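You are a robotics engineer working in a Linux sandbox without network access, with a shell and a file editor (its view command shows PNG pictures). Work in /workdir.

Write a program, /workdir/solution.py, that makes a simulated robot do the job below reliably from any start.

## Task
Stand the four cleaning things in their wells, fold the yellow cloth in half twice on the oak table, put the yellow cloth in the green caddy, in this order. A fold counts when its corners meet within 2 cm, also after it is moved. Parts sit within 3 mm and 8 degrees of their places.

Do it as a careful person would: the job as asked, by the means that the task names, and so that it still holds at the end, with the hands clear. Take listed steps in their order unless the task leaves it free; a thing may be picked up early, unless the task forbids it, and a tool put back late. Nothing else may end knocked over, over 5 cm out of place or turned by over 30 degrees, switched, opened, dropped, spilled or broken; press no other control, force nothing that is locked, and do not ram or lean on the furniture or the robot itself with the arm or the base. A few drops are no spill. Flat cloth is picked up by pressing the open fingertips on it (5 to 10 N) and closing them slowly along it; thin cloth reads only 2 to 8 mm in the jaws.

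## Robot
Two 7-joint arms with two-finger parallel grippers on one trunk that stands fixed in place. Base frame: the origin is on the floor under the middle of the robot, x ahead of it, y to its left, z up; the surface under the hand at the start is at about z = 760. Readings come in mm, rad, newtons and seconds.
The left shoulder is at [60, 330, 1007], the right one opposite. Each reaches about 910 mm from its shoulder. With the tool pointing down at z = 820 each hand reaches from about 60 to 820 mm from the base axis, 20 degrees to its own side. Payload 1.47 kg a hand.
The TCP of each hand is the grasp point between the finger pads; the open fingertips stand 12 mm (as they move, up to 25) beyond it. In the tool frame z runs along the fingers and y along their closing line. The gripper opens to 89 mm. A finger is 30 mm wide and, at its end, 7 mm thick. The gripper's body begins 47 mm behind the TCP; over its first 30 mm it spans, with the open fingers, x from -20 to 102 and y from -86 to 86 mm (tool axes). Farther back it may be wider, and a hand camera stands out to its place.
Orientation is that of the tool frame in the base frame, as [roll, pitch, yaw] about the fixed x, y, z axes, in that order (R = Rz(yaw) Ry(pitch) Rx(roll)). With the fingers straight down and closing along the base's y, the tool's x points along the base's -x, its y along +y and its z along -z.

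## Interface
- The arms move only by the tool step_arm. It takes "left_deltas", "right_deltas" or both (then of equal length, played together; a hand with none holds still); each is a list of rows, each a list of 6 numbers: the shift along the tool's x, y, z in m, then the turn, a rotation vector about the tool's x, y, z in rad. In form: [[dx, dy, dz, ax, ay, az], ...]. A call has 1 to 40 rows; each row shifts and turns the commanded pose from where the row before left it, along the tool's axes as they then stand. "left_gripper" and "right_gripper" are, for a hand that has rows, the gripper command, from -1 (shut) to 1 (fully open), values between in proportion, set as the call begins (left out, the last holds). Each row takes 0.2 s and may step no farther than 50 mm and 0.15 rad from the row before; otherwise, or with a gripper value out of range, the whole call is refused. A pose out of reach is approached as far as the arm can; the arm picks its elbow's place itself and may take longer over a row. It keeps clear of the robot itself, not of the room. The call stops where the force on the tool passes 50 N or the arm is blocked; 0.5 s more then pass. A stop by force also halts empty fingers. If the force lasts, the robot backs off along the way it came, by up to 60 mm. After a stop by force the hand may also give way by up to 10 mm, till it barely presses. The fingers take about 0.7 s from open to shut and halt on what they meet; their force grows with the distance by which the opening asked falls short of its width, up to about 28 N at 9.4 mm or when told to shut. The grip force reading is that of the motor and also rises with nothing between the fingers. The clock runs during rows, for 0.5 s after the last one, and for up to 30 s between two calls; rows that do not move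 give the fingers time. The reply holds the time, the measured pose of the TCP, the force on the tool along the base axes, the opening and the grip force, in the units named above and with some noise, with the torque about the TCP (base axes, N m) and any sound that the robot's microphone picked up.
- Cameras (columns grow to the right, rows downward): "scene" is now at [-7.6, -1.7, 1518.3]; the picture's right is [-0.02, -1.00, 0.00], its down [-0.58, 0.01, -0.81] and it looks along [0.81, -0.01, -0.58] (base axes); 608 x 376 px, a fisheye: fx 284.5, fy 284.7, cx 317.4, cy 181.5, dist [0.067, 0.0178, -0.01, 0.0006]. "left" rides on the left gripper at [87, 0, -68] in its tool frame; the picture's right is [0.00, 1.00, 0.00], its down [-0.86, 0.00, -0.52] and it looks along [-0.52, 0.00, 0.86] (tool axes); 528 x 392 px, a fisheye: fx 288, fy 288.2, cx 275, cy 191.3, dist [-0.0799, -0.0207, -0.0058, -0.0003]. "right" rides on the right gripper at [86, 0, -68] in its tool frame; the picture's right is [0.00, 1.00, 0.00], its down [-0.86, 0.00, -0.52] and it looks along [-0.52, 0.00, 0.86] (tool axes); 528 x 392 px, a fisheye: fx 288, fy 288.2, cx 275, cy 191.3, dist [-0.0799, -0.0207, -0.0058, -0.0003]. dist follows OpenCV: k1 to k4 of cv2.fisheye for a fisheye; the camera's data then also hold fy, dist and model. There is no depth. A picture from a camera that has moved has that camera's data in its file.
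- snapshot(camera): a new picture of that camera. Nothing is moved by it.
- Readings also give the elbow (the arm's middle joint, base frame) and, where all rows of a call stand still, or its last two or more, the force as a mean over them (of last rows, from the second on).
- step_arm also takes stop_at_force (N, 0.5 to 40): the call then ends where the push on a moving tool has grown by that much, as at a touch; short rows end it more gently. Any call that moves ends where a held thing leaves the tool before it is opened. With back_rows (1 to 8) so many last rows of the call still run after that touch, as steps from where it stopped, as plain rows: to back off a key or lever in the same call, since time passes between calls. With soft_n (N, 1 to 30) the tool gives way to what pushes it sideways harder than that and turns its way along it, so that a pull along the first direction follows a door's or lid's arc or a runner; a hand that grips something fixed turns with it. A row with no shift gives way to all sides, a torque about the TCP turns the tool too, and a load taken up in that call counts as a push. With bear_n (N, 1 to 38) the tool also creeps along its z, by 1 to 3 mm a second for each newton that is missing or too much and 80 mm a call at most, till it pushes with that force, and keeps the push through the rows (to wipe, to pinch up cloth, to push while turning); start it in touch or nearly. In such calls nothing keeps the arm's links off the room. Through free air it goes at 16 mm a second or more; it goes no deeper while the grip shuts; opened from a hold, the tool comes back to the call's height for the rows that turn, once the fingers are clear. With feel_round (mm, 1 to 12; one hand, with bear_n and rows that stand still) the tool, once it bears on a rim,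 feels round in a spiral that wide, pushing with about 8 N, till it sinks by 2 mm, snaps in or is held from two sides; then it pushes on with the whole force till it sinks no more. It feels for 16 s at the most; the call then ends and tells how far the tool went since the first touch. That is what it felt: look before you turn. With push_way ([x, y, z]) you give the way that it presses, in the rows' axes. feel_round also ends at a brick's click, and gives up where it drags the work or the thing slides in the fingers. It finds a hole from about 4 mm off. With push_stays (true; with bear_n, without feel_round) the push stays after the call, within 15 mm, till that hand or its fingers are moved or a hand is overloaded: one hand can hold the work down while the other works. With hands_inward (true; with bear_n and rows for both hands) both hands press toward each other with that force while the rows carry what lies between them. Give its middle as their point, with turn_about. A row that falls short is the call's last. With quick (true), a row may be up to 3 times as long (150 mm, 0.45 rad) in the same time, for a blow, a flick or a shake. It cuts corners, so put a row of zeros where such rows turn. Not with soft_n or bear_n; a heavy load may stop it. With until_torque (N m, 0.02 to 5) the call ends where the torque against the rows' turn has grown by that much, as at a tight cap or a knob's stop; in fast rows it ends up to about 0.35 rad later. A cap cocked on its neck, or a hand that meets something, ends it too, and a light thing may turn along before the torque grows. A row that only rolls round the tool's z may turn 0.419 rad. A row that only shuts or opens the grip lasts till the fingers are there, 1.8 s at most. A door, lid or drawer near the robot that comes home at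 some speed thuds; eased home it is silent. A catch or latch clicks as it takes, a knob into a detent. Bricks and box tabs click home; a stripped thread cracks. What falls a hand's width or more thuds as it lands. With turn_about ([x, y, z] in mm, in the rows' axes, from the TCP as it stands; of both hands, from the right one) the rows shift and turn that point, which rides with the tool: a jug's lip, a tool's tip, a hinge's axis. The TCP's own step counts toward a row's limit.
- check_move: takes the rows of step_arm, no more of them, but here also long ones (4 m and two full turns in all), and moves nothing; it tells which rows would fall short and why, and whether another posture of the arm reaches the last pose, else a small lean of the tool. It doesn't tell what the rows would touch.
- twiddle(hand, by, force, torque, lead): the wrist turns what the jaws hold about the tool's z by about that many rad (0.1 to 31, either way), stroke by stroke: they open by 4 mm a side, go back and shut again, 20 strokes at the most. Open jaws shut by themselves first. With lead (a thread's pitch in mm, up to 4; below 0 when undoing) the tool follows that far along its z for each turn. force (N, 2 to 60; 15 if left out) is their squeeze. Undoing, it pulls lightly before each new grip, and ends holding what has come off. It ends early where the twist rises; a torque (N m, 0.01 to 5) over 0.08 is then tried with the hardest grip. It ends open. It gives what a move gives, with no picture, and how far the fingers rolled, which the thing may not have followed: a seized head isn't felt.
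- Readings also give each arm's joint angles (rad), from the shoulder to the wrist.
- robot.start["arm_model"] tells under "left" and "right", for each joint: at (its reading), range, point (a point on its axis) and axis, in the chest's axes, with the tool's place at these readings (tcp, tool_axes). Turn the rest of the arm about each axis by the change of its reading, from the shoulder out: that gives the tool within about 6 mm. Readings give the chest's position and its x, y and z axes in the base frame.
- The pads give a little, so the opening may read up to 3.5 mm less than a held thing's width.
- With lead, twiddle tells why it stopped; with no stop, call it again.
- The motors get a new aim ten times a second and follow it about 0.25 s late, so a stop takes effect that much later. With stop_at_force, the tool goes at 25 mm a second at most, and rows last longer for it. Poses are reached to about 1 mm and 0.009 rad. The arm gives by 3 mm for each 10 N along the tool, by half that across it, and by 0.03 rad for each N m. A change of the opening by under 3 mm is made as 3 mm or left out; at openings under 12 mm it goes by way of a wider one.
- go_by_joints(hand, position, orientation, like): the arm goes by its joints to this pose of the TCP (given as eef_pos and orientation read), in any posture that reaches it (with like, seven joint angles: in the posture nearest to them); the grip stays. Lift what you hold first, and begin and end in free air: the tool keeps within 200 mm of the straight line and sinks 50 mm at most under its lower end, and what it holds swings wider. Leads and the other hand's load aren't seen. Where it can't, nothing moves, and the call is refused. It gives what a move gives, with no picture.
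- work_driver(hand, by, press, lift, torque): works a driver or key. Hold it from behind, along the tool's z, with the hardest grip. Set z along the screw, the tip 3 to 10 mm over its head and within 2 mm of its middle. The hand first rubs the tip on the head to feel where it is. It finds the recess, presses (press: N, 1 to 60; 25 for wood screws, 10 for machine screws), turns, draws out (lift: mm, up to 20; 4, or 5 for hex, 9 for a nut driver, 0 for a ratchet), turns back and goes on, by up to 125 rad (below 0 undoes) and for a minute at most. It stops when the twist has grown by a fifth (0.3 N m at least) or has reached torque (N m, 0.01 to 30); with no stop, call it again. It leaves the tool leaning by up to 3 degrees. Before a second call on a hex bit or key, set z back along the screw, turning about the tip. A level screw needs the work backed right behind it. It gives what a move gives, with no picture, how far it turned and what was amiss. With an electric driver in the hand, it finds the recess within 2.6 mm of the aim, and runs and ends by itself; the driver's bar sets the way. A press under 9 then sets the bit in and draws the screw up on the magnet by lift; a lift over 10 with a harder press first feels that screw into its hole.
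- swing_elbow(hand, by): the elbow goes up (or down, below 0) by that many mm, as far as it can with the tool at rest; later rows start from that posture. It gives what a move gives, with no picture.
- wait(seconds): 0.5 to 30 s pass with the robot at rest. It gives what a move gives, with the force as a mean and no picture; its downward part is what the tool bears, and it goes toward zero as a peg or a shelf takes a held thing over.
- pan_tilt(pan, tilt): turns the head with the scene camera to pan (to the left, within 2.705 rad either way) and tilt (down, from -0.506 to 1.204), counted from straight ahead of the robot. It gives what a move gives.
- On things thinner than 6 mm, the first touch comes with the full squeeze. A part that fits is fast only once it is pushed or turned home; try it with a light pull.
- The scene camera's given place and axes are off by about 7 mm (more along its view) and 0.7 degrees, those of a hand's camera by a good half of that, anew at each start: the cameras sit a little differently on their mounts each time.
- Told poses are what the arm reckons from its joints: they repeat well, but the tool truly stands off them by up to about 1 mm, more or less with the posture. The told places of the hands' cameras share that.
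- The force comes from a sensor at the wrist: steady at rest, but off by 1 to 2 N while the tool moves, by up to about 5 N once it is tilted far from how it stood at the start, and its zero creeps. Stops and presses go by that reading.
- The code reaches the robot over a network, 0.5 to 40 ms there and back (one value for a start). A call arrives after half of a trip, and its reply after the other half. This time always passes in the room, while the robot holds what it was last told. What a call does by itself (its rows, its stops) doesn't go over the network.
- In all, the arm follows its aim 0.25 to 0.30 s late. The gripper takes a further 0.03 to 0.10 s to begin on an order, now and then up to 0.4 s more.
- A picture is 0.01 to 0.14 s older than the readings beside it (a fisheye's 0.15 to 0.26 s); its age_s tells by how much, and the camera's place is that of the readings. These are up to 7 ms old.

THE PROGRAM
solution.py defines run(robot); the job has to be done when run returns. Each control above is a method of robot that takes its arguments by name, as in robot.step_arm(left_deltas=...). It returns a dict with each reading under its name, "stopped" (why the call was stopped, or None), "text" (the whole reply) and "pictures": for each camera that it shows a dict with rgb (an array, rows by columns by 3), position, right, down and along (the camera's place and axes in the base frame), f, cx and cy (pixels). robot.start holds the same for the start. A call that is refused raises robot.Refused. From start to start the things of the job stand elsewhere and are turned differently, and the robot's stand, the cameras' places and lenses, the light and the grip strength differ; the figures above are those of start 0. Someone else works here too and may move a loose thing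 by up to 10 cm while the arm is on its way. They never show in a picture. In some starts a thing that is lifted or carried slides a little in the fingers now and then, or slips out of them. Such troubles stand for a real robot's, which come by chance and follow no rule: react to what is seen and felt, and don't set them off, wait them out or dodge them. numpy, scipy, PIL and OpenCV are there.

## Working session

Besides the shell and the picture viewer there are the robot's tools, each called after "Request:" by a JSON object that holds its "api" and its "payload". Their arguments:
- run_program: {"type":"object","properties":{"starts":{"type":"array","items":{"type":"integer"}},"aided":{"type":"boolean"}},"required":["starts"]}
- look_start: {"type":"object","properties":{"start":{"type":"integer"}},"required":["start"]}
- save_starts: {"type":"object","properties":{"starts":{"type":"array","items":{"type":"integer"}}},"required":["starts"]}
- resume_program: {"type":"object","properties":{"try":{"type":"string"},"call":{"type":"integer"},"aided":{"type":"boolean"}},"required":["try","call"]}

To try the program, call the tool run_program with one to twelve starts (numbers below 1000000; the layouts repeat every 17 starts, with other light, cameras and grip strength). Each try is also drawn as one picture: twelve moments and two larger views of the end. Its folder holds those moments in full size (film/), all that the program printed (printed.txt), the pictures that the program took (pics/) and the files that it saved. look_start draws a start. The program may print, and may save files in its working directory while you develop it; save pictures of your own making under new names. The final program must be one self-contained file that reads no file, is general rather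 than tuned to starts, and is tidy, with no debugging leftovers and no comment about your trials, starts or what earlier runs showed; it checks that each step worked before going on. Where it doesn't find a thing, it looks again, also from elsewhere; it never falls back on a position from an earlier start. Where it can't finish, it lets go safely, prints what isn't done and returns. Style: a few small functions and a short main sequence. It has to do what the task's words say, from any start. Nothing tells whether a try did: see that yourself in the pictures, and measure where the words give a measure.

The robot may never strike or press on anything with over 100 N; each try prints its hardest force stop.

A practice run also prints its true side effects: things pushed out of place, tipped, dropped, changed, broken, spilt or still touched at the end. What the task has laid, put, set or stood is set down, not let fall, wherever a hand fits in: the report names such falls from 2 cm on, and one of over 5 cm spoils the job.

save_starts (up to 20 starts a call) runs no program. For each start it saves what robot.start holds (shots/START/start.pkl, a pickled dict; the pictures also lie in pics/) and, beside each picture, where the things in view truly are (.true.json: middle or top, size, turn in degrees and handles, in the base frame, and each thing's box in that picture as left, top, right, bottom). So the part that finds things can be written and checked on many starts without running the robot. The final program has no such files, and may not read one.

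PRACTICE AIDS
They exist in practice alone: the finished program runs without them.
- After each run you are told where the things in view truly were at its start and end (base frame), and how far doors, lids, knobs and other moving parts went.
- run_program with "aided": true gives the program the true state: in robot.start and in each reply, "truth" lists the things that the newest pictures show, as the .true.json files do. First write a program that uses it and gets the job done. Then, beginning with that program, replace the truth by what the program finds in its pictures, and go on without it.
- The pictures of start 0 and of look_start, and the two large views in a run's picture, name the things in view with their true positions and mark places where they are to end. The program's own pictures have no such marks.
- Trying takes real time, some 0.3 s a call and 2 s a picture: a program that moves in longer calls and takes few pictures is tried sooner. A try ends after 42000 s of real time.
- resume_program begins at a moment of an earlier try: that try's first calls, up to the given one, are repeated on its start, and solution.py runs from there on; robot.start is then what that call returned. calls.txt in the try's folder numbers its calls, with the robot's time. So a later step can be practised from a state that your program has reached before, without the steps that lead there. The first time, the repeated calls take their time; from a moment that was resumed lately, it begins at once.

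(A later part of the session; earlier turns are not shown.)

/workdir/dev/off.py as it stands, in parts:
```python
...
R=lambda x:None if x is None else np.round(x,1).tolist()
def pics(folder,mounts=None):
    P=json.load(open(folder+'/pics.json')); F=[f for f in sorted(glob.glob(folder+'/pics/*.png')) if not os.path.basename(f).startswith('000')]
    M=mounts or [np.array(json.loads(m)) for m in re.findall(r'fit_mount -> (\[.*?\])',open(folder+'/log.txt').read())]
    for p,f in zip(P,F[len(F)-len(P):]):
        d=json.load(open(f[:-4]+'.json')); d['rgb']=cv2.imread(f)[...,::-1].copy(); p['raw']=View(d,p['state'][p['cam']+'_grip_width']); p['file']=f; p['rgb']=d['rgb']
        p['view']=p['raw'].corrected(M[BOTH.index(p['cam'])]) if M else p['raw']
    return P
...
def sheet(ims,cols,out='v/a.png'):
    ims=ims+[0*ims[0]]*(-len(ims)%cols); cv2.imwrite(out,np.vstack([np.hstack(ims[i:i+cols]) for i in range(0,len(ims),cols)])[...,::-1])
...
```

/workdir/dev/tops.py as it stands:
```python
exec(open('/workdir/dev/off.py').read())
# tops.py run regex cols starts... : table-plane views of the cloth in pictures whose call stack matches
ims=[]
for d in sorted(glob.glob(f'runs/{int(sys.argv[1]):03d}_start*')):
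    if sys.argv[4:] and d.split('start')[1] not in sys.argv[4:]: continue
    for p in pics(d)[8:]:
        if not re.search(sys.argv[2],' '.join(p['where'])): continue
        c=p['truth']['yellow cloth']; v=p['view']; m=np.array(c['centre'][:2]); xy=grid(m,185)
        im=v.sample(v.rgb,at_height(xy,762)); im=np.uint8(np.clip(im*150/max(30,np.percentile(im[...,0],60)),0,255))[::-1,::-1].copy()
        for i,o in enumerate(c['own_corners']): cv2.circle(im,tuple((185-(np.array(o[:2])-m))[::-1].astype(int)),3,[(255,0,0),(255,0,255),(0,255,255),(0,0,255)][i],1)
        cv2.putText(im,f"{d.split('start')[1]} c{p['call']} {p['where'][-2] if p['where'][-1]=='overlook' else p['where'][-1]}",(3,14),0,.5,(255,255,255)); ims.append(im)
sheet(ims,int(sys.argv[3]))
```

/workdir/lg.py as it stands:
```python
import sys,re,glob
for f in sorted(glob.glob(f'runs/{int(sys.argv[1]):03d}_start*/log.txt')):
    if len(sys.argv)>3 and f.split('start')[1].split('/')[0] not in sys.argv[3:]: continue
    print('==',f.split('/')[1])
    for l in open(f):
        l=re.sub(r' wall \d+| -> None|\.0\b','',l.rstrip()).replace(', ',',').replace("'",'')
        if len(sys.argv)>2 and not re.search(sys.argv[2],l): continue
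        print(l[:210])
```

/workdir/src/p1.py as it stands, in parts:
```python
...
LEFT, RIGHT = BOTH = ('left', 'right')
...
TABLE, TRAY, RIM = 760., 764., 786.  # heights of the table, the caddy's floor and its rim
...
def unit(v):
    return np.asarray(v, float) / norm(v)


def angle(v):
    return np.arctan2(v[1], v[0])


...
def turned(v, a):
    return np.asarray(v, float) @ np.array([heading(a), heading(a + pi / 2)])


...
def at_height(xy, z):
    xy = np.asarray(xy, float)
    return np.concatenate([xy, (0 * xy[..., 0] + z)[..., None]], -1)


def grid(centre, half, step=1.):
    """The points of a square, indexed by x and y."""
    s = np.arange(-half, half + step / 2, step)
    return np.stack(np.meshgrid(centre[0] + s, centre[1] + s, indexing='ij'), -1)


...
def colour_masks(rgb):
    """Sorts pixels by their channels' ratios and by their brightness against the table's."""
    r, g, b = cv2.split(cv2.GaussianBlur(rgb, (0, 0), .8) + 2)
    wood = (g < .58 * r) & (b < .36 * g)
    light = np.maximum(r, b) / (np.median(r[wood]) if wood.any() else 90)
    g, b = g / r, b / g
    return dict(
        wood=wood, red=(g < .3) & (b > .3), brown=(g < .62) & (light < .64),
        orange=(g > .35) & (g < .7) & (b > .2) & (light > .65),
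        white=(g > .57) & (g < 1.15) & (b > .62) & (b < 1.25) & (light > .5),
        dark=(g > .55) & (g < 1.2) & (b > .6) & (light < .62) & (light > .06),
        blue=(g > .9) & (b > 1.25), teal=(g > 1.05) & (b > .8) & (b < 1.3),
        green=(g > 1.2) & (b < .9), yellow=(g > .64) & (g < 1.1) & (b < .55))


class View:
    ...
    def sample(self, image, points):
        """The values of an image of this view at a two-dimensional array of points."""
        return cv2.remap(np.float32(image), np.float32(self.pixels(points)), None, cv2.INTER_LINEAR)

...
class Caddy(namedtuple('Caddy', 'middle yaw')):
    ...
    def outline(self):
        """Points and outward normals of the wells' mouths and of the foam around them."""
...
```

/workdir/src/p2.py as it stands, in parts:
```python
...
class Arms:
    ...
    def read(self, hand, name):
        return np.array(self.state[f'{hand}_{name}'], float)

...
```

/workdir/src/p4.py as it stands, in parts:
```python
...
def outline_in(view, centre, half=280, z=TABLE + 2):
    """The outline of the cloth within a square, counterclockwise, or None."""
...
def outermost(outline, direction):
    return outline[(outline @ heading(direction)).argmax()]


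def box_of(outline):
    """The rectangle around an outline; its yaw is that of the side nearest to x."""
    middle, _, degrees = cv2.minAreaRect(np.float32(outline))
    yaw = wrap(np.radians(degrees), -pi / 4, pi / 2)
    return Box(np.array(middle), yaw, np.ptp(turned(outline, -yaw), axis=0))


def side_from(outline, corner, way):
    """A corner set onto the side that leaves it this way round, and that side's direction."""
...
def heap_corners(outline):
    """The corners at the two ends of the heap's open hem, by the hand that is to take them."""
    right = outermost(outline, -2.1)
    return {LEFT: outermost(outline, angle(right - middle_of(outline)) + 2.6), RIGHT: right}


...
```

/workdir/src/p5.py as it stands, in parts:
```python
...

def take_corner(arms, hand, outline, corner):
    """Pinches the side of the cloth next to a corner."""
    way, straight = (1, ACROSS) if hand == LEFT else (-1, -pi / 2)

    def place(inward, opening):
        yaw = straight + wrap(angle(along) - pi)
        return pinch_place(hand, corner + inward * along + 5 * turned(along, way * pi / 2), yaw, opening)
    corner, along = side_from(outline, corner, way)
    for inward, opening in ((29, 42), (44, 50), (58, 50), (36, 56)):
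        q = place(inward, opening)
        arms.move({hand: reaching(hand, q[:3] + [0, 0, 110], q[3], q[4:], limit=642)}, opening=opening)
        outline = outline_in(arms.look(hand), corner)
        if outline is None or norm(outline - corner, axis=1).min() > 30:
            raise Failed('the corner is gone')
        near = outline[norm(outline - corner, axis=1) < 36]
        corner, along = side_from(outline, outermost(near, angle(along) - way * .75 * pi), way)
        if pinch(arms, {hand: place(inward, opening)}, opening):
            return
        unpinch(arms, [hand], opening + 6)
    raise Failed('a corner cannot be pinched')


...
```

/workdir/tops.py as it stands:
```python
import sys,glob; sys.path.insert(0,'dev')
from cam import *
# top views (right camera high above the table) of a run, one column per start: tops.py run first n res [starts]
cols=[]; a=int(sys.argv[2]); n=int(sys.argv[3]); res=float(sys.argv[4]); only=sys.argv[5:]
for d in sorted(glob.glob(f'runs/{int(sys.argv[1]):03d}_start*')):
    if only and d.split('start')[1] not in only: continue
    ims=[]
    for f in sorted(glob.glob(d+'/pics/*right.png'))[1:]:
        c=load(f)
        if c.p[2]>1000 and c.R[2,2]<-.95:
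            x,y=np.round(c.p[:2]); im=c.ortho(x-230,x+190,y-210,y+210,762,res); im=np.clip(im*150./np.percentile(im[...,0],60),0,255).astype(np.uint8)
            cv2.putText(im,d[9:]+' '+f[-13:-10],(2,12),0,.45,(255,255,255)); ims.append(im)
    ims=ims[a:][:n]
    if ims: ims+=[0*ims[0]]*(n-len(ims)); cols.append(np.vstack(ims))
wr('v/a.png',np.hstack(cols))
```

```bash
cd /workdir && cp -r src /tmp/src_034 && cat > dev/a37.py <<'E'
exec(open('/workdir/dev/off.py').read())
def mk(rgb,b0,l0):
    r, g, b = cv2.split(cv2.GaussianBlur(rgb, (0, 0), .8) + 2)
    wood = (g < .58 * r) & (b < .36 * g)
    light = np.maximum(r, b) / (np.median(r[wood]) if wood.any() else 90)
    g, b = g / r, b / g
    return (g>.64)&(g<1.1)&((b<b0)|(b<.55)&(light>l0))
V=[(.55,0),(.42,.62),(.38,.62),(.42,.8)]
E_={v:[] for v in V}; S={v:[] for v in V}; A={v:[] for v in V}
for run in (32,33,34):
  for d in sorted(glob.glob(f'runs/{run:03d}_start*')):
    try: P=pics(d)
    except Exception as e: continue
    for p in P[8:]:
        w=p['where']
        if 'yellow cloth' not in p['truth'] or not({'spread','fold_once','fold_again','put_in_caddy'}&set(w)) or w[-1]=='look_at_caddy': continue
        o=np.array(p['truth']['yellow cloth']['own_corners'])[:,:2]; m=np.array(p['truth']['yellow cloth']['centre'][:2]); v=p['view']; a0=None
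        for k in V:
            v.masks['yellow']=mk(v.rgb,*k); ol=outline_in(v,m)
            if ol is None: continue
            a=cv2.contourArea(np.float32(ol)); a0=a0 or a; A[k].append((a/a0,run,d[-2:],p['call'],w[-1]))
            if 'pinch_middles' in w and w[-1]=='overlook':
                E_[k].append([*(outermost(ol,.75*pi)-o[0]),*(outermost(ol,-.75*pi)-o[1])])
            if 'square_up' in w:
                c=outermost(ol,.75*pi); S[k].append([ol[abs(ol[:, 1] - c[1] + 28) < 20, 0].min()-o[:,0].min(),c[1]-o[o[:,0]<o[:,0].min()+40,1].max()])
for k in V:
    print(k,len(E_[k]),'corner',R(np.percentile(E_[k],[0,50,100],axis=0).T),'\n   sq',len(S[k]),R(np.percentile(S[k],[0,5,50,95,100],axis=0).T),'\n   ',[(round(x[0],2),*x[1:]) for x in sorted(A[k])[:4]])
E
python dev/a37.py
```

```text
(0.55, 0) 35 corner [[-21.0, 1.0, 8.0], [-9.0, -1.0, 13.0], [-2.0, 2.0, 18.0], [-5.0, 0.0, 5.0]] 
   sq 51 [[-8.0, -6.5, -2.0, 1.0, 2.0], [-4.0, -3.0, 1.0, 4.0, 5.0]] 
    [(1.0, 32, '35', 29, 'overlook'), (1.0, 32, '35', 32, 'overlook'), (1.0, 32, '35', 39, 'overlook'), (1.0, 32, '35', 42, 'overlook')]
(0.42, 0.62) 35 corner [[-3.0, 1.0, 9.0], [-9.0, -1.0, 3.0], [-2.0, 2.0, 18.0], [-5.0, 0.0, 5.0]] 
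   sq 51 [[-8.0, -6.0, -1.0, 2.0, 2.0], [-4.0, -3.0, 0.0, 3.5, 6.0]] 
    [(0.71, 32, '46', 174, 'put_in_caddy'), (0.8, 32, '48', 160, 'put_in_caddy'), (0.81, 34, '39', 186, 'fold_again'), (0.98, 34, '38', 197, 'fold_again')]
(0.38, 0.62) 35 corner [[-4.0, 1.0, 9.0], [-9.0, -2.0, 3.0], [-2.0, 2.0, 18.0], [-5.0, 0.0, 5.0]] 
   sq 51 [[-8.0, -6.0, -1.0, 2.0, 4.0], [-5.0, -3.0, 0.0, 3.0, 6.0]] 
    [(0.68, 32, '46', 174, 'put_in_caddy'), (0.71, 32, '35', 120, 'fold_again'), (0.73, 32, '48', 160, 'put_in_caddy'), (0.81, 34, '39', 186, 'fold_again')]
(0.42, 0.8) 35 corner [[-3.0, 1.0, 12.0], [-10.0, -1.0, 3.0], [-2.0, 2.0, 18.0], [-5.0, 0.0, 5.0]] 
   sq 51 [[-7.0, -5.0, -1.0, 2.5, 3.0], [-5.0, -4.0, 0.0, 3.0, 4.0]] 
    [(0.45, 32, '48', 160, 'put_in_caddy'), (0.66, 32, '46', 174, 'put_in_caddy'), (0.68, 34, '36', 193, 'fold_again'), (0.73, 33, '50', 119, 'leg')]
```

```bash
cd /workdir && for r in 32 33; do python lg.py $r 'pinch |taut|^spread|XX' 41 | cut -c1-170 | head -8; done; grep -h "^pinch" runs/03[234]_*/log.txt | grep -o "\-> [A-Za-z]*\|w [0-9. ]* c" | paste - - | sort | uniq -c | sort -k3,3 -k1,1nr | awk '{print $1,$3,$5,$6}' | tr '\n' ';'; grep -h "^draw_taut" runs/03[234]_*/log.txt | awk '{print $3}' | sort | uniq -c
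```

```text
== 032_start41
pinch -> True T [[534,-106,761],[477,-176,761],[532,-316,761],[615,-139,761]] gaps [87,150,90,195] max 210 0.26 w 2.4 0 c 51 t 80
pinch -> True T [[536,-109,761],[477,-176,761],[523,-306,761],[604,-144,769]] gaps [77,138,89,181] max 197 0.24 w 2.4 10.4 c 61 t 92.8
XX draw_taut Failed(the cloth has slipped from a hand) line [733] l[493.4,-91.7,1069.8] F[0,0.2,-0.1] w2.4 r[493,-407.4,1068.4] F[-0.5,-0.5,-0.4] w0 T [[542,-92,799],[473
XX spread Failed(the cloth has slipped from a hand) line [788,733] l[493.4,-91.7,1069.8] F[0,0.2,-0.1] w2.4 r[493,-407.4,1068.4] F[-0.5,-0.5,-0.4] w0 T [[542,-92,799],[47
EXC [File "solution.py",line 788,in spread,File "solution.py",line 964,in g,File "solution.py",line 733,in draw_taut,<run_path>.Failed: the cloth has slipped from a hand]
== 033_start41
pinch -> True T [[540,-115,761],[478,-178,761],[537,-317,761],[616,-145,761]] gaps [82,151,88,189] max 202 0.25 w 2.4 0 c 49 t 80.2
pinch -> False T [[541,-115,761],[477,-177,761],[531,-310,761],[604,-149,767]] gaps [72,144,89,177] max 195 0.25 w 2.4 10.9 c 59 t 92.7
pinch -> True T [[541,-116,761],[477,-177,761],[551,-320,761],[605,-149,767]] gaps [72,161,88,179] max 204 0.24 w 2.4 3.2 c 70 t 106
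draw_taut -> 246.5 T [[499,-115,791],[504,-326,766],[478,-396,983],[494,-132,1031]] gaps [241,229,213,269] max 341 0.1 w 2.4 2 c 74 t 111.4
spread T [[433,-69,761],[409,-356,742],[688,-377,761],[669,-109,761]] gaps [239,280,289,269] max 400 0.93 c 82 t 124
pinch -> True T [[461,-69,761],[426,-358,762],[654,-382,761],[649,-110,761]] gaps [192,229,291,272] max 368 0.78 w 4.1 2.7 c 91 t 142.6
pinch -> False T [[441,-86,761],[453,-379,762],[671,-386,761],[666,-111,761]] gaps [226,218,293,275] max 378 0.83 w 30.4 3.6 c 111 t 171.8
9 ->  ;1 2.0 c ->;1 2.1 c ->;1 2.1 c ->;4 2.3 c ->;2 2.3 c ->;2 2.3 c ->;1 2.4 c ->;1 2.4 c ->;1 2.4 c ->;1 2.4 c ->;1 2.4 c ->;1 2.7 c ->;1 2.7 c ->;1 2.7 c ->;1 2.7 c ->;1 2.8 c ->;1 2.8 c ->;2 2.9 c ->;1 2.9 c ->;1 2.9 c ->;1 2.9 c ->;1 2.9 c ->;1 2.9 c ->;1 3.6 c ->;1 3.6 c ->;1 3.6 c ->;1 3.7 c ->;2 4.0 c ->;2 4.0 c ->;1 4.0 c ->;1 4.0 c ->;1 4.1 c ->;1 4.1 c ->;6 False True ;2 False 30.4 3.6;7 True 2.3 0.0;7 True 2.4 0.0;5 True 2.3 2.3;4 True 4.0 4.0;3 True 2.5 0.0;3 True 2.5 2.5;3 True 2.9 0.0;3 True 2.9 2.3;2 True True ;2 True 2.3 2.9;2 True 2.4 2.4;2 True 2.4 2.9;2 True 3.6 4.0;2 True 4.0 3.5;1 True  ;1 True 2.1 0.0;1 True 2.1 2.5;1 True 2.4 10.4;1 True 2.4 2.7;1 True 2.4 2.8;1 True 2.7 3.1;1 True 2.9 2.9;1 True 2.9 4.1;1 True 3.2 3.6;1 True 3.5 3.9;1 True 3.6 10.4;1 True 3.6 2.9;1 True 3.6 3.6;1 True 3.6 3.9;1 True 3.6 4.4;1 True 3.7 2.4;1 True 3.7 3.7;1 True 3.9 3.6;1 True 3.9 4.4;1 True 4.0 2.9;1 True 4.1 3.1;1 True 4.1 6.0;      1 246.5
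      1 260.5
      4 267.5
     17 274.5
     31 281.5
      5 288.5
```

```bash
cd /workdir && cat > dev/a38.py <<'E'
exec(open('/workdir/dev/off.py').read())
ims=[]; seen=set()
for run in (34,33,32):
  for d in sorted(glob.glob(f'runs/{run:03d}_start*')):
    n=int(d.split('start')[1])
    if n%17 in seen and n!=41: continue
    seen.add(n%17)
    for p in pics(d)[8:]:
        if p['where'][-1]=='take_corner' and p['cam']=='right':
            c=p['truth']['yellow cloth']; v=p['view']; m=np.array(c['own_corners'][2][:2])+[0,25]; xy=grid(m,75,.5)
            im=v.sample(v.rgb,at_height(xy,762)); im=np.uint8(np.clip(im*150/max(30,np.percentile(im[...,0],60)),0,255))[::-1,::-1].copy()
            cv2.circle(im,(200,150),3,(0,255,255)); cv2.putText(im,f"r{run} {n} L{n%17} c{p['call']}",(3,14),0,.5,(255,255,255)); ims.append(im)
sheet(ims,6)
E
python dev/a38.py
```

```text
(no output)
```

View /workdir/v/a.png

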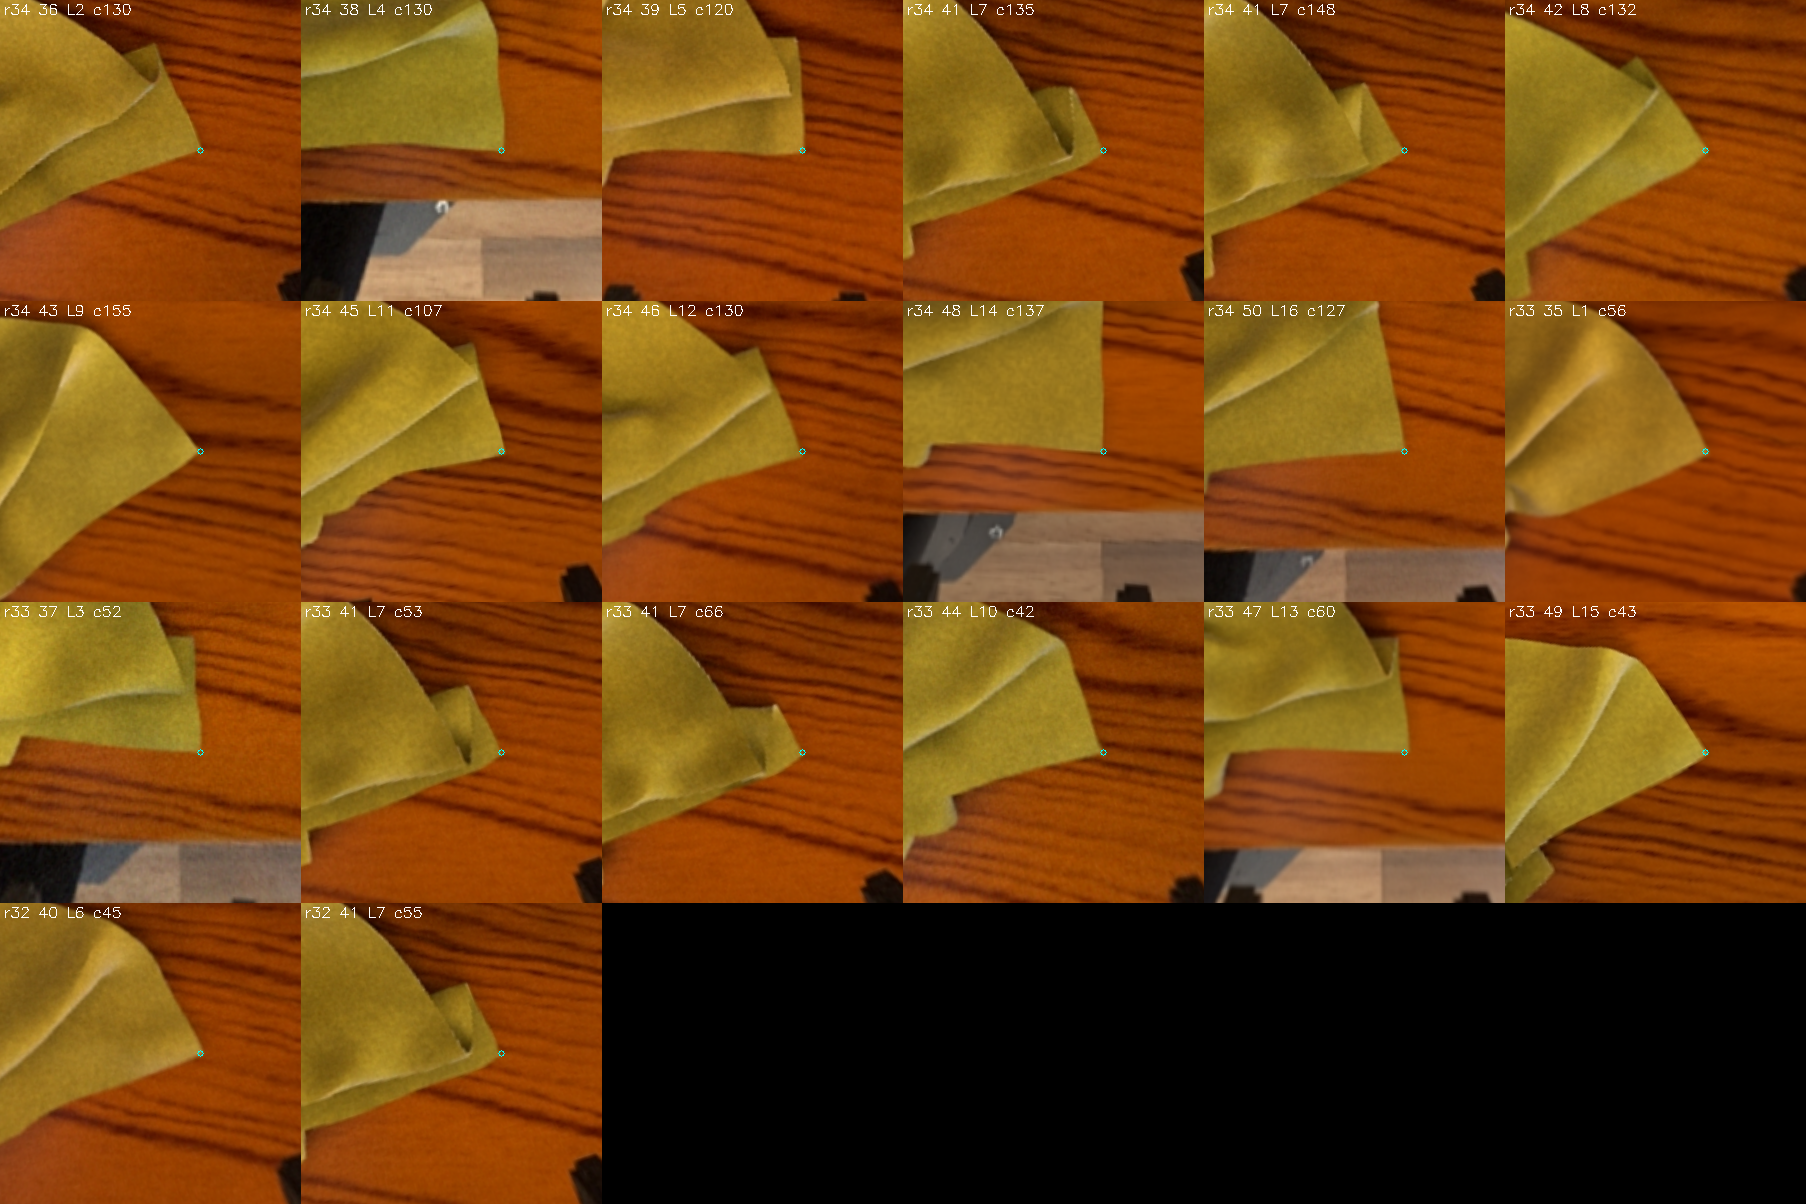

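```bash
cd /workdir && python - <<'E'
import re
s=open('src/p1.py').read()
s=s.replace("yellow=(g > .64) & (g < 1.1) & (b < .55))","yellow=(g > .64) & (g < 1.1) & (b < np.where(light > .62, .55, .42)))")
open('src/p1.py','w').write(s)
E
cat > dev/a39.py <<'E'
exec(open('/workdir/dev/off.py').read())
for run in (34,33,32):
  for d in sorted(glob.glob(f'runs/{run:03d}_start*')):
    n=int(d.split('start')[1]); out=[]
    for p in pics(d)[8:]:
        if p['where'][-1]=='take_corner':
            way=1 if p['cam']==LEFT else -1
            c=np.array(p['truth']['yellow cloth']['own_corners'][3 if way>0 else 2][:2]); ol=outline_in(p['view'],c)
            corner,along=side_from(ol,ol[norm(ol-c,axis=1).argmin()],way)
            near = ol[norm(ol - corner, axis=1) < 36]
            corner, along = side_from(ol, outermost(near, angle(along) - way * .75 * pi), way)
            run_=ol[(norm(ol-corner,axis=1).argmin()-way*np.arange(90))%len(ol)]
            u=turned(run_-corner,-angle(along)); u[:,1]*=way
            out+=[p['cam'][0],R(corner-c),[int(u[u[:,1]<k,0].max()) for k in(20,35,42,50)]]
        if p['where'][-1]=='look_at_caddy' and run==34 and p is not None and p['where'][-2]=='put_in_caddy' and p['call']>215:
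            m=np.array(p['truth']['yellow cloth']['centre'][:2]); b=box_of(outline_in(p['view'],m,130,TRAY+6)); out+=['final',R(b.size)]
    print(run,n,*out)
E
python dev/a39.py
```

```text
34 36 l [-1.0, -3.5] [0, 0, 0, 0] r [0.6, 1.2] [0, 2, 3, 3] final [144.3, 143.6]
34 38 l [-3.2, -5.0] [-2, -2, -2, -2] r [0.2, -0.0] [0, 3, 4, 4] final [149.2, 144.8]
34 39 l [-3.0, -0.1] [0, 0, 0, 0] r [-1.8, 0.1] [0, 3, 3, 4] final [146.5, 141.8]
34 41 l [-0.8, 0.8] [0, 0, 0, 0] r [-3.4, 1.4] [0, 0, 20, 22] r [-2.8, 2.7] [0, 0, 13, 19]
34 42 l [-2.0, -1.9] [0, 0, 0, 0] r [-4.0, -0.0] [1, 1, 3, 5] final [151.1, 64.3] final [136.4, 153.2]
34 43 l [5.5, -8.6] [-2, -2, -2, -2] r [-2.8, 1.9] [0, 2, 3, 4] final [151.8, 47.5] final [142.5, 148.3]
34 45 l [-0.9, -2.8] [0, 0, 0, 0] r [-1.1, 0.2] [0, 1, 2, 2] final [154.0, 159.7]
34 46 l [-1.2, 1.2] [0, 0, 0, 0] r [-1.8, 2.4] [0, 1, 2, 3]
34 48 l [-1.8, 1.1] [0, 0, 0, 0] r [0.3, 1.0] [1, 2, 3, 4]
34 50 l [-0.8, -0.3] [0, 0, 0, 0] r [0.7, 1.0] [1, 3, 3, 5] final [131.1, 157.3]
33 35 l [-1.1, -2.4] [0, 0, 0, 0] r [-2.7, 0.7] [0, 1, 2, 4]
33 37 l [0.1, -0.9] [0, 0, 0, 0] r [-0.5, 1.1] [1, 5, 5, 6]
33 39 l [-2.9, 0.3] [0, 0, 0, 0] r [-1.7, 0.1] [1, 3, 4, 5]
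33 41 l [0.3, 1.0] [0, 0, 0, 0] r [-3.5, 1.4] [0, 1, 20, 23] r [-4.4, 1.4] [0, 14, 23, 24]
33 43 l [5.2, -12.8] [-5, -5, -5, -5] r [-2.1, 0.4] [0, 2, 3, 5]
33 44 l [-1.3, 0.8] [0, 0, 0, 0] r [0.5, 2.1] [0, 1, 2, 2]
33 45 l [-1.9, -2.9] [0, 0, 0, 0] r [-1.7, 0.8] [0, 2, 2, 3]
33 46 l [-2.1, 0.5] [0, 0, 0, 0] r [-2.4, 1.9] [0, 1, 3, 3]
33 47 l [-1.3, 1.5] [0, 0, 0, 0] r [-0.0, -1.0] [1, 5, 6, 7]
33 48 l [-1.5, 1.2] [0, 0, 0, 0] r [0.4, 1.1] [1, 2, 4, 5]
33 49 l [-0.8, 2.0] [0, 0, 0, 0] r [-3.5, 0.3] [0, 3, 4, 36]
33 50 l [-0.8, -0.1] [0, 0, 0, 0] r [1.3, 2.0] [0, 2, 3, 4]
32 35 l [-1.0, -2.2] [0, 0, 0, 0] r [-2.0, 1.5] [0, 1, 2, 3]
32 37 l [-2.2, -0.5] [0, 0, 0, 0] r [-0.3, 1.2] [2, 5, 6, 7]
32 39 l [-3.0, -0.0] [0, 0, 0, 0] r [-1.7, 1.1] [0, 2, 3, 4]
32 40 l [0.0, -2.2] [0, 0, 0, 0] r [-0.8, -0.3] [1, 4, 5, 6]
32 41 l [-0.6, 0.6] [1, 1, 1, 1] r [-3.4, 2.5] [0, 0, 19, 22]
32 42 l [-2.0, -1.3] [0, 0, 0, 0] r [-2.7, -0.1] [0, 1, 1, 3]
32 43 l [5.2, -11.5] [-3, -3, -3, -3] r [-2.8, 1.6] [0, 2, 2, 4]
32 45 l [-1.9, -2.9] [0, 0, 0, 0] r [-1.7, 1.1] [0, 1, 2, 2]
32 46 l [-2.1, 0.6] [0, 0, 0, 0] r [-1.2, 0.9] [0, 1, 3, 4]
32 48 l [-0.9, 1.1] [0, 0, 0, 0] r [0.2, 3.0] [0, 1, 1, 3]
```

```bash
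cd /workdir && python dev/tops.py 34 'spread' 5 43 38
```

```text
(no output)
```

View /workdir/v/a.png

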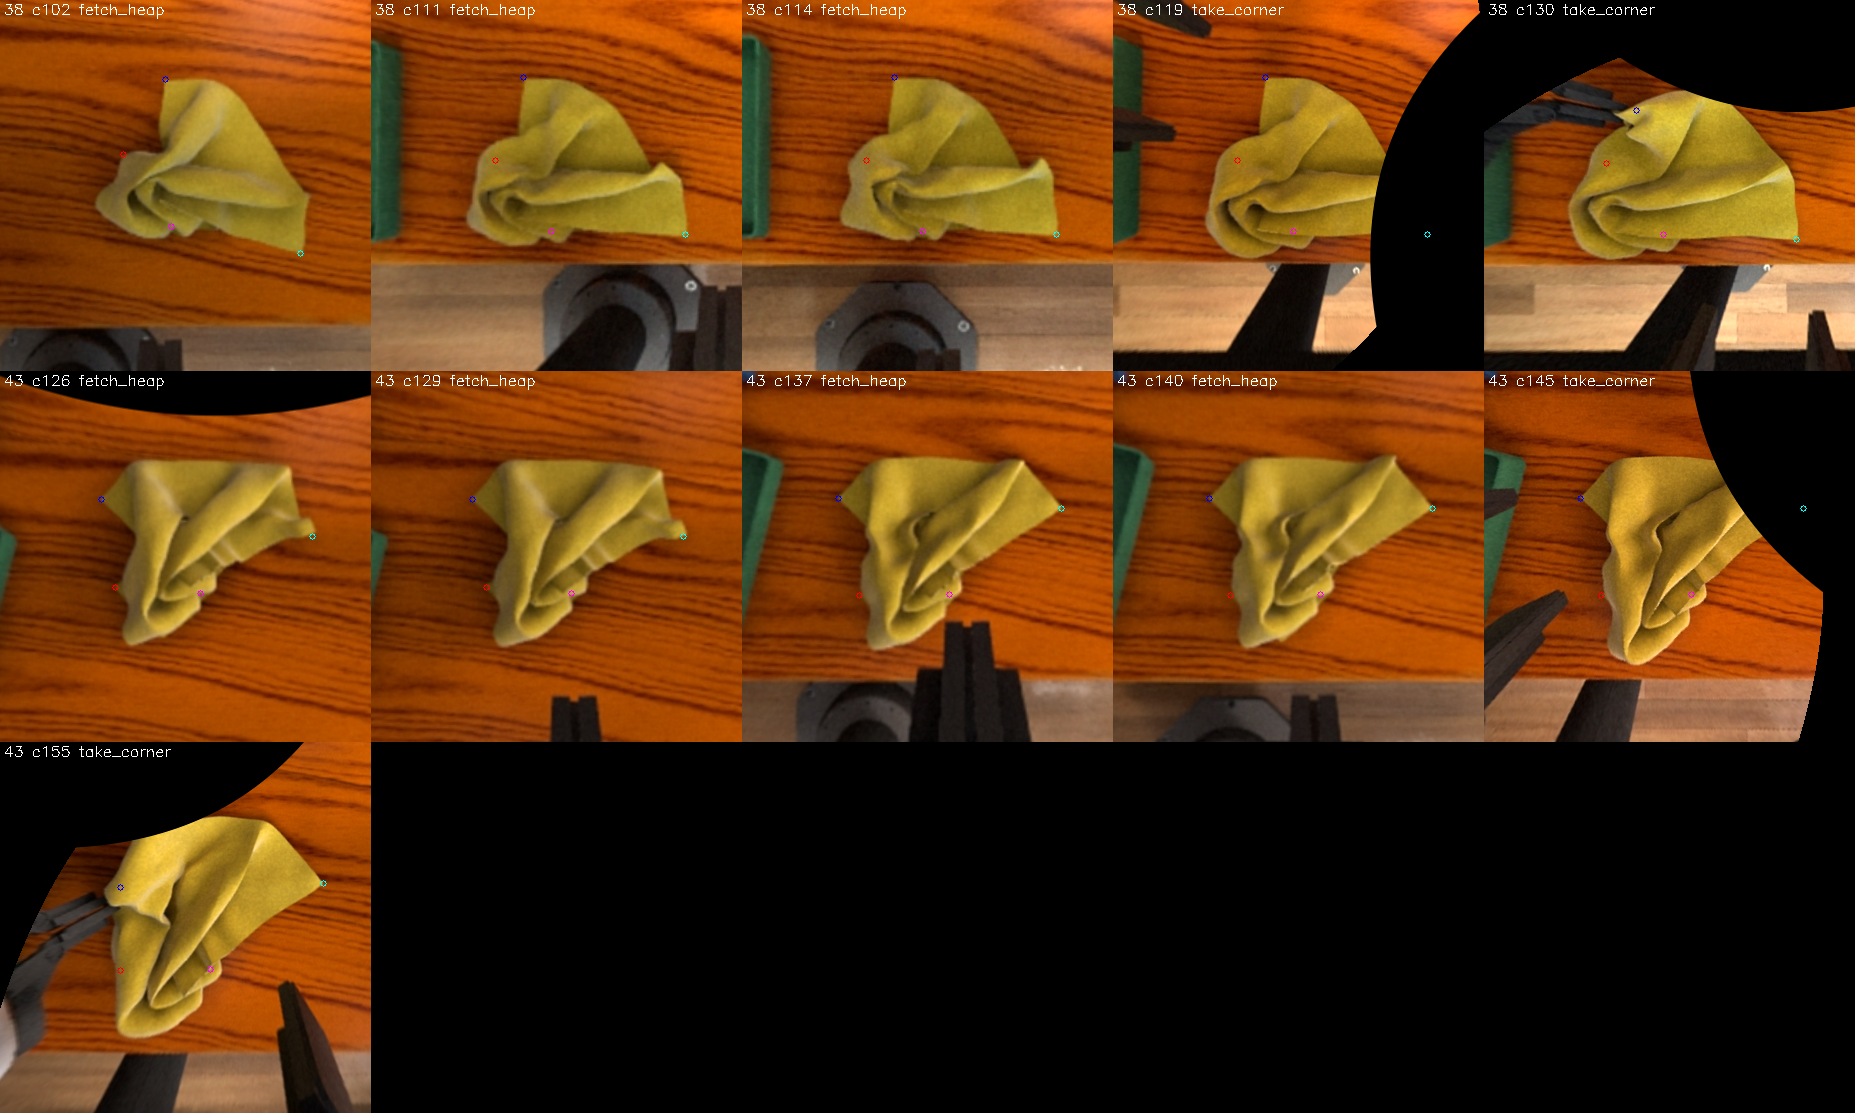

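```bash
cd /workdir && cat > dev/a40.py <<'E'
exec(open('/workdir/dev/off.py').read())
def kink(outline,corner,way,length):
    run = outline[(norm(outline - corner, axis=1).argmin() + way * np.arange(90)) % len(outline)] - corner
    run = run[:(norm(run,axis=1)>length).argmax()]
    aside = abs(run @ turned(unit(run[-1]),pi/2))
    return round(aside.max(),1),round(norm(run[aside.argmax()]))
for run in (34,33,32):
  for d in sorted(glob.glob(f'runs/{run:03d}_start*')):
    n=int(d.split('start')[1]); out=[]
    p=[p for p in pics(d)[8:] if 'fetch_heap' in p['where']][-1]
    c=p['truth']['yellow cloth']; ol=outline_in(p['view'],c['centre'][:2]); C=heap_corners(ol)
    for h,way,i in((LEFT,1,3),(RIGHT,-1,2)):
        out+=[h[0],R(C[h]-c['own_corners'][i][:2]),'side',*kink(ol,C[h],way,60),'hem',*kink(ol,C[h],-way,46)]
    print(run,n,n%17,*out)
E
python dev/a40.py
```

```text
34 36 2 l [0.0, -2.0] side 0.8 36 hem 2.2 19 r [1.0, 2.0] side 1.1 43 hem 3.8 12
34 38 4 l [-1.0, -3.0] side 5.0 55 hem 1.7 41 r [2.0, -1.0] side 3.0 13 hem 1.3 15
34 39 5 l [-2.0, -1.0] side 3.4 49 hem 1.6 28 r [2.0, 1.0] side 2.0 28 hem 0.5 23
34 41 7 l [-3.0, 1.0] side 1.3 15 hem 2.9 7 r [0.0, 3.0] side 3.7 12 hem 14.7 33
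34 42 8 l [-3.0, 0.0] side 1.3 10 hem 2.7 4 r [-4.0, 3.0] side 2.0 29 hem 6.7 35
34 43 9 l [2.0, -2.0] side 5.7 40 hem 1.1 20 r [-1.0, 3.0] side 1.5 18 hem 3.5 6
34 45 11 l [-2.0, -4.0] side 1.4 43 hem 1.0 29 r [-1.0, 0.0] side 2.5 33 hem 1.8 14
34 46 12 l [-2.0, -2.0] side 3.2 13 hem 1.5 13 r [-1.0, 3.0] side 2.0 27 hem 2.1 15
34 48 14 l [-2.0, 0.0] side 2.7 20 hem 1.3 10 r [1.0, 3.0] side 0.9 22 hem 1.0 44
34 50 16 l [-1.0, 0.0] side 1.5 9 hem 2.0 15 r [1.0, 2.0] side 1.4 53 hem 2.6 18
33 35 1 l [-2.0, -4.0] side 1.4 10 hem 1.5 34 r [1.0, 2.0] side 1.7 32 hem 1.8 4
33 37 3 l [-3.0, 1.0] side 1.1 54 hem 3.9 11 r [0.0, 2.0] side 1.6 24 hem 3.0 15
33 39 5 l [-2.0, -1.0] side 3.6 47 hem 2.3 27 r [1.0, 1.0] side 1.5 27 hem 0.6 20
33 41 7 l [-4.0, 2.0] side 1.0 48 hem 3.7 9 r [-3.0, 4.0] side 3.1 19 hem 15.2 29
33 43 9 l [3.0, -1.0] side 13.0 45 hem 1.7 37 r [1.0, 2.0] side 2.4 22 hem 2.6 9
33 44 10 l [0.0, -1.0] side 2.0 30 hem 2.1 38 r [0.0, 2.0] side 1.9 47 hem 2.5 8
33 45 11 l [-4.0, -3.0] side 2.3 17 hem 1.5 43 r [-1.0, 0.0] side 2.7 13 hem 1.7 6
33 46 12 l [-4.0, -1.0] side 2.0 11 hem 1.2 34 r [-1.0, 3.0] side 2.0 14 hem 2.2 18
33 47 13 l [-3.0, 1.0] side 1.3 49 hem 3.6 11 r [4.0, -2.0] side 3.8 8 hem 2.2 37
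33 48 14 l [-3.0, 1.0] side 2.0 24 hem 2.2 17 r [2.0, 2.0] side 2.8 15 hem 2.0 40
33 49 15 l [0.0, -3.0] side 2.8 33 hem 2.0 11 r [-1.0, 1.0] side 2.7 14 hem 2.1 4
33 50 16 l [-1.0, -2.0] side 2.2 7 hem 1.2 11 r [2.0, 2.0] side 2.4 5 hem 1.9 12
32 35 1 l [-2.0, -4.0] side 1.5 11 hem 1.8 28 r [0.0, 3.0] side 1.7 8 hem 2.2 5
32 37 3 l [-3.0, 0.0] side 1.0 55 hem 3.2 12 r [2.0, 0.0] side 2.8 9 hem 1.4 26
32 39 5 l [-3.0, -1.0] side 4.8 48 hem 1.4 9 r [2.0, 1.0] side 2.0 6 hem 0.6 26
32 40 6 l [0.0, -3.0] side 2.4 48 hem 1.3 41 r [0.0, 2.0] side 1.6 41 hem 3.5 10
32 41 7 l [-3.0, 1.0] side 1.5 18 hem 3.2 20 r [0.0, 3.0] side 3.5 13 hem 14.4 28
32 42 8 l [-2.0, -1.0] side 1.5 9 hem 1.4 28 r [-3.0, 2.0] side 1.9 18 hem 13.7 40
32 43 9 l [3.0, -1.0] side 12.4 43 hem 1.4 2 r [-1.0, 2.0] side 1.6 30 hem 3.2 7
32 45 11 l [-4.0, -3.0] side 2.4 30 hem 1.7 11 r [-1.0, 0.0] side 2.6 24 hem 1.9 10
32 46 12 l [-5.0, -1.0] side 1.0 40 hem 1.5 7 r [-1.0, 3.0] side 1.6 22 hem 2.2 7
32 48 14 l [-1.0, 0.0] side 2.4 28 hem 1.2 33 r [0.0, 4.0] side 1.4 26 hem 1.7 25
```

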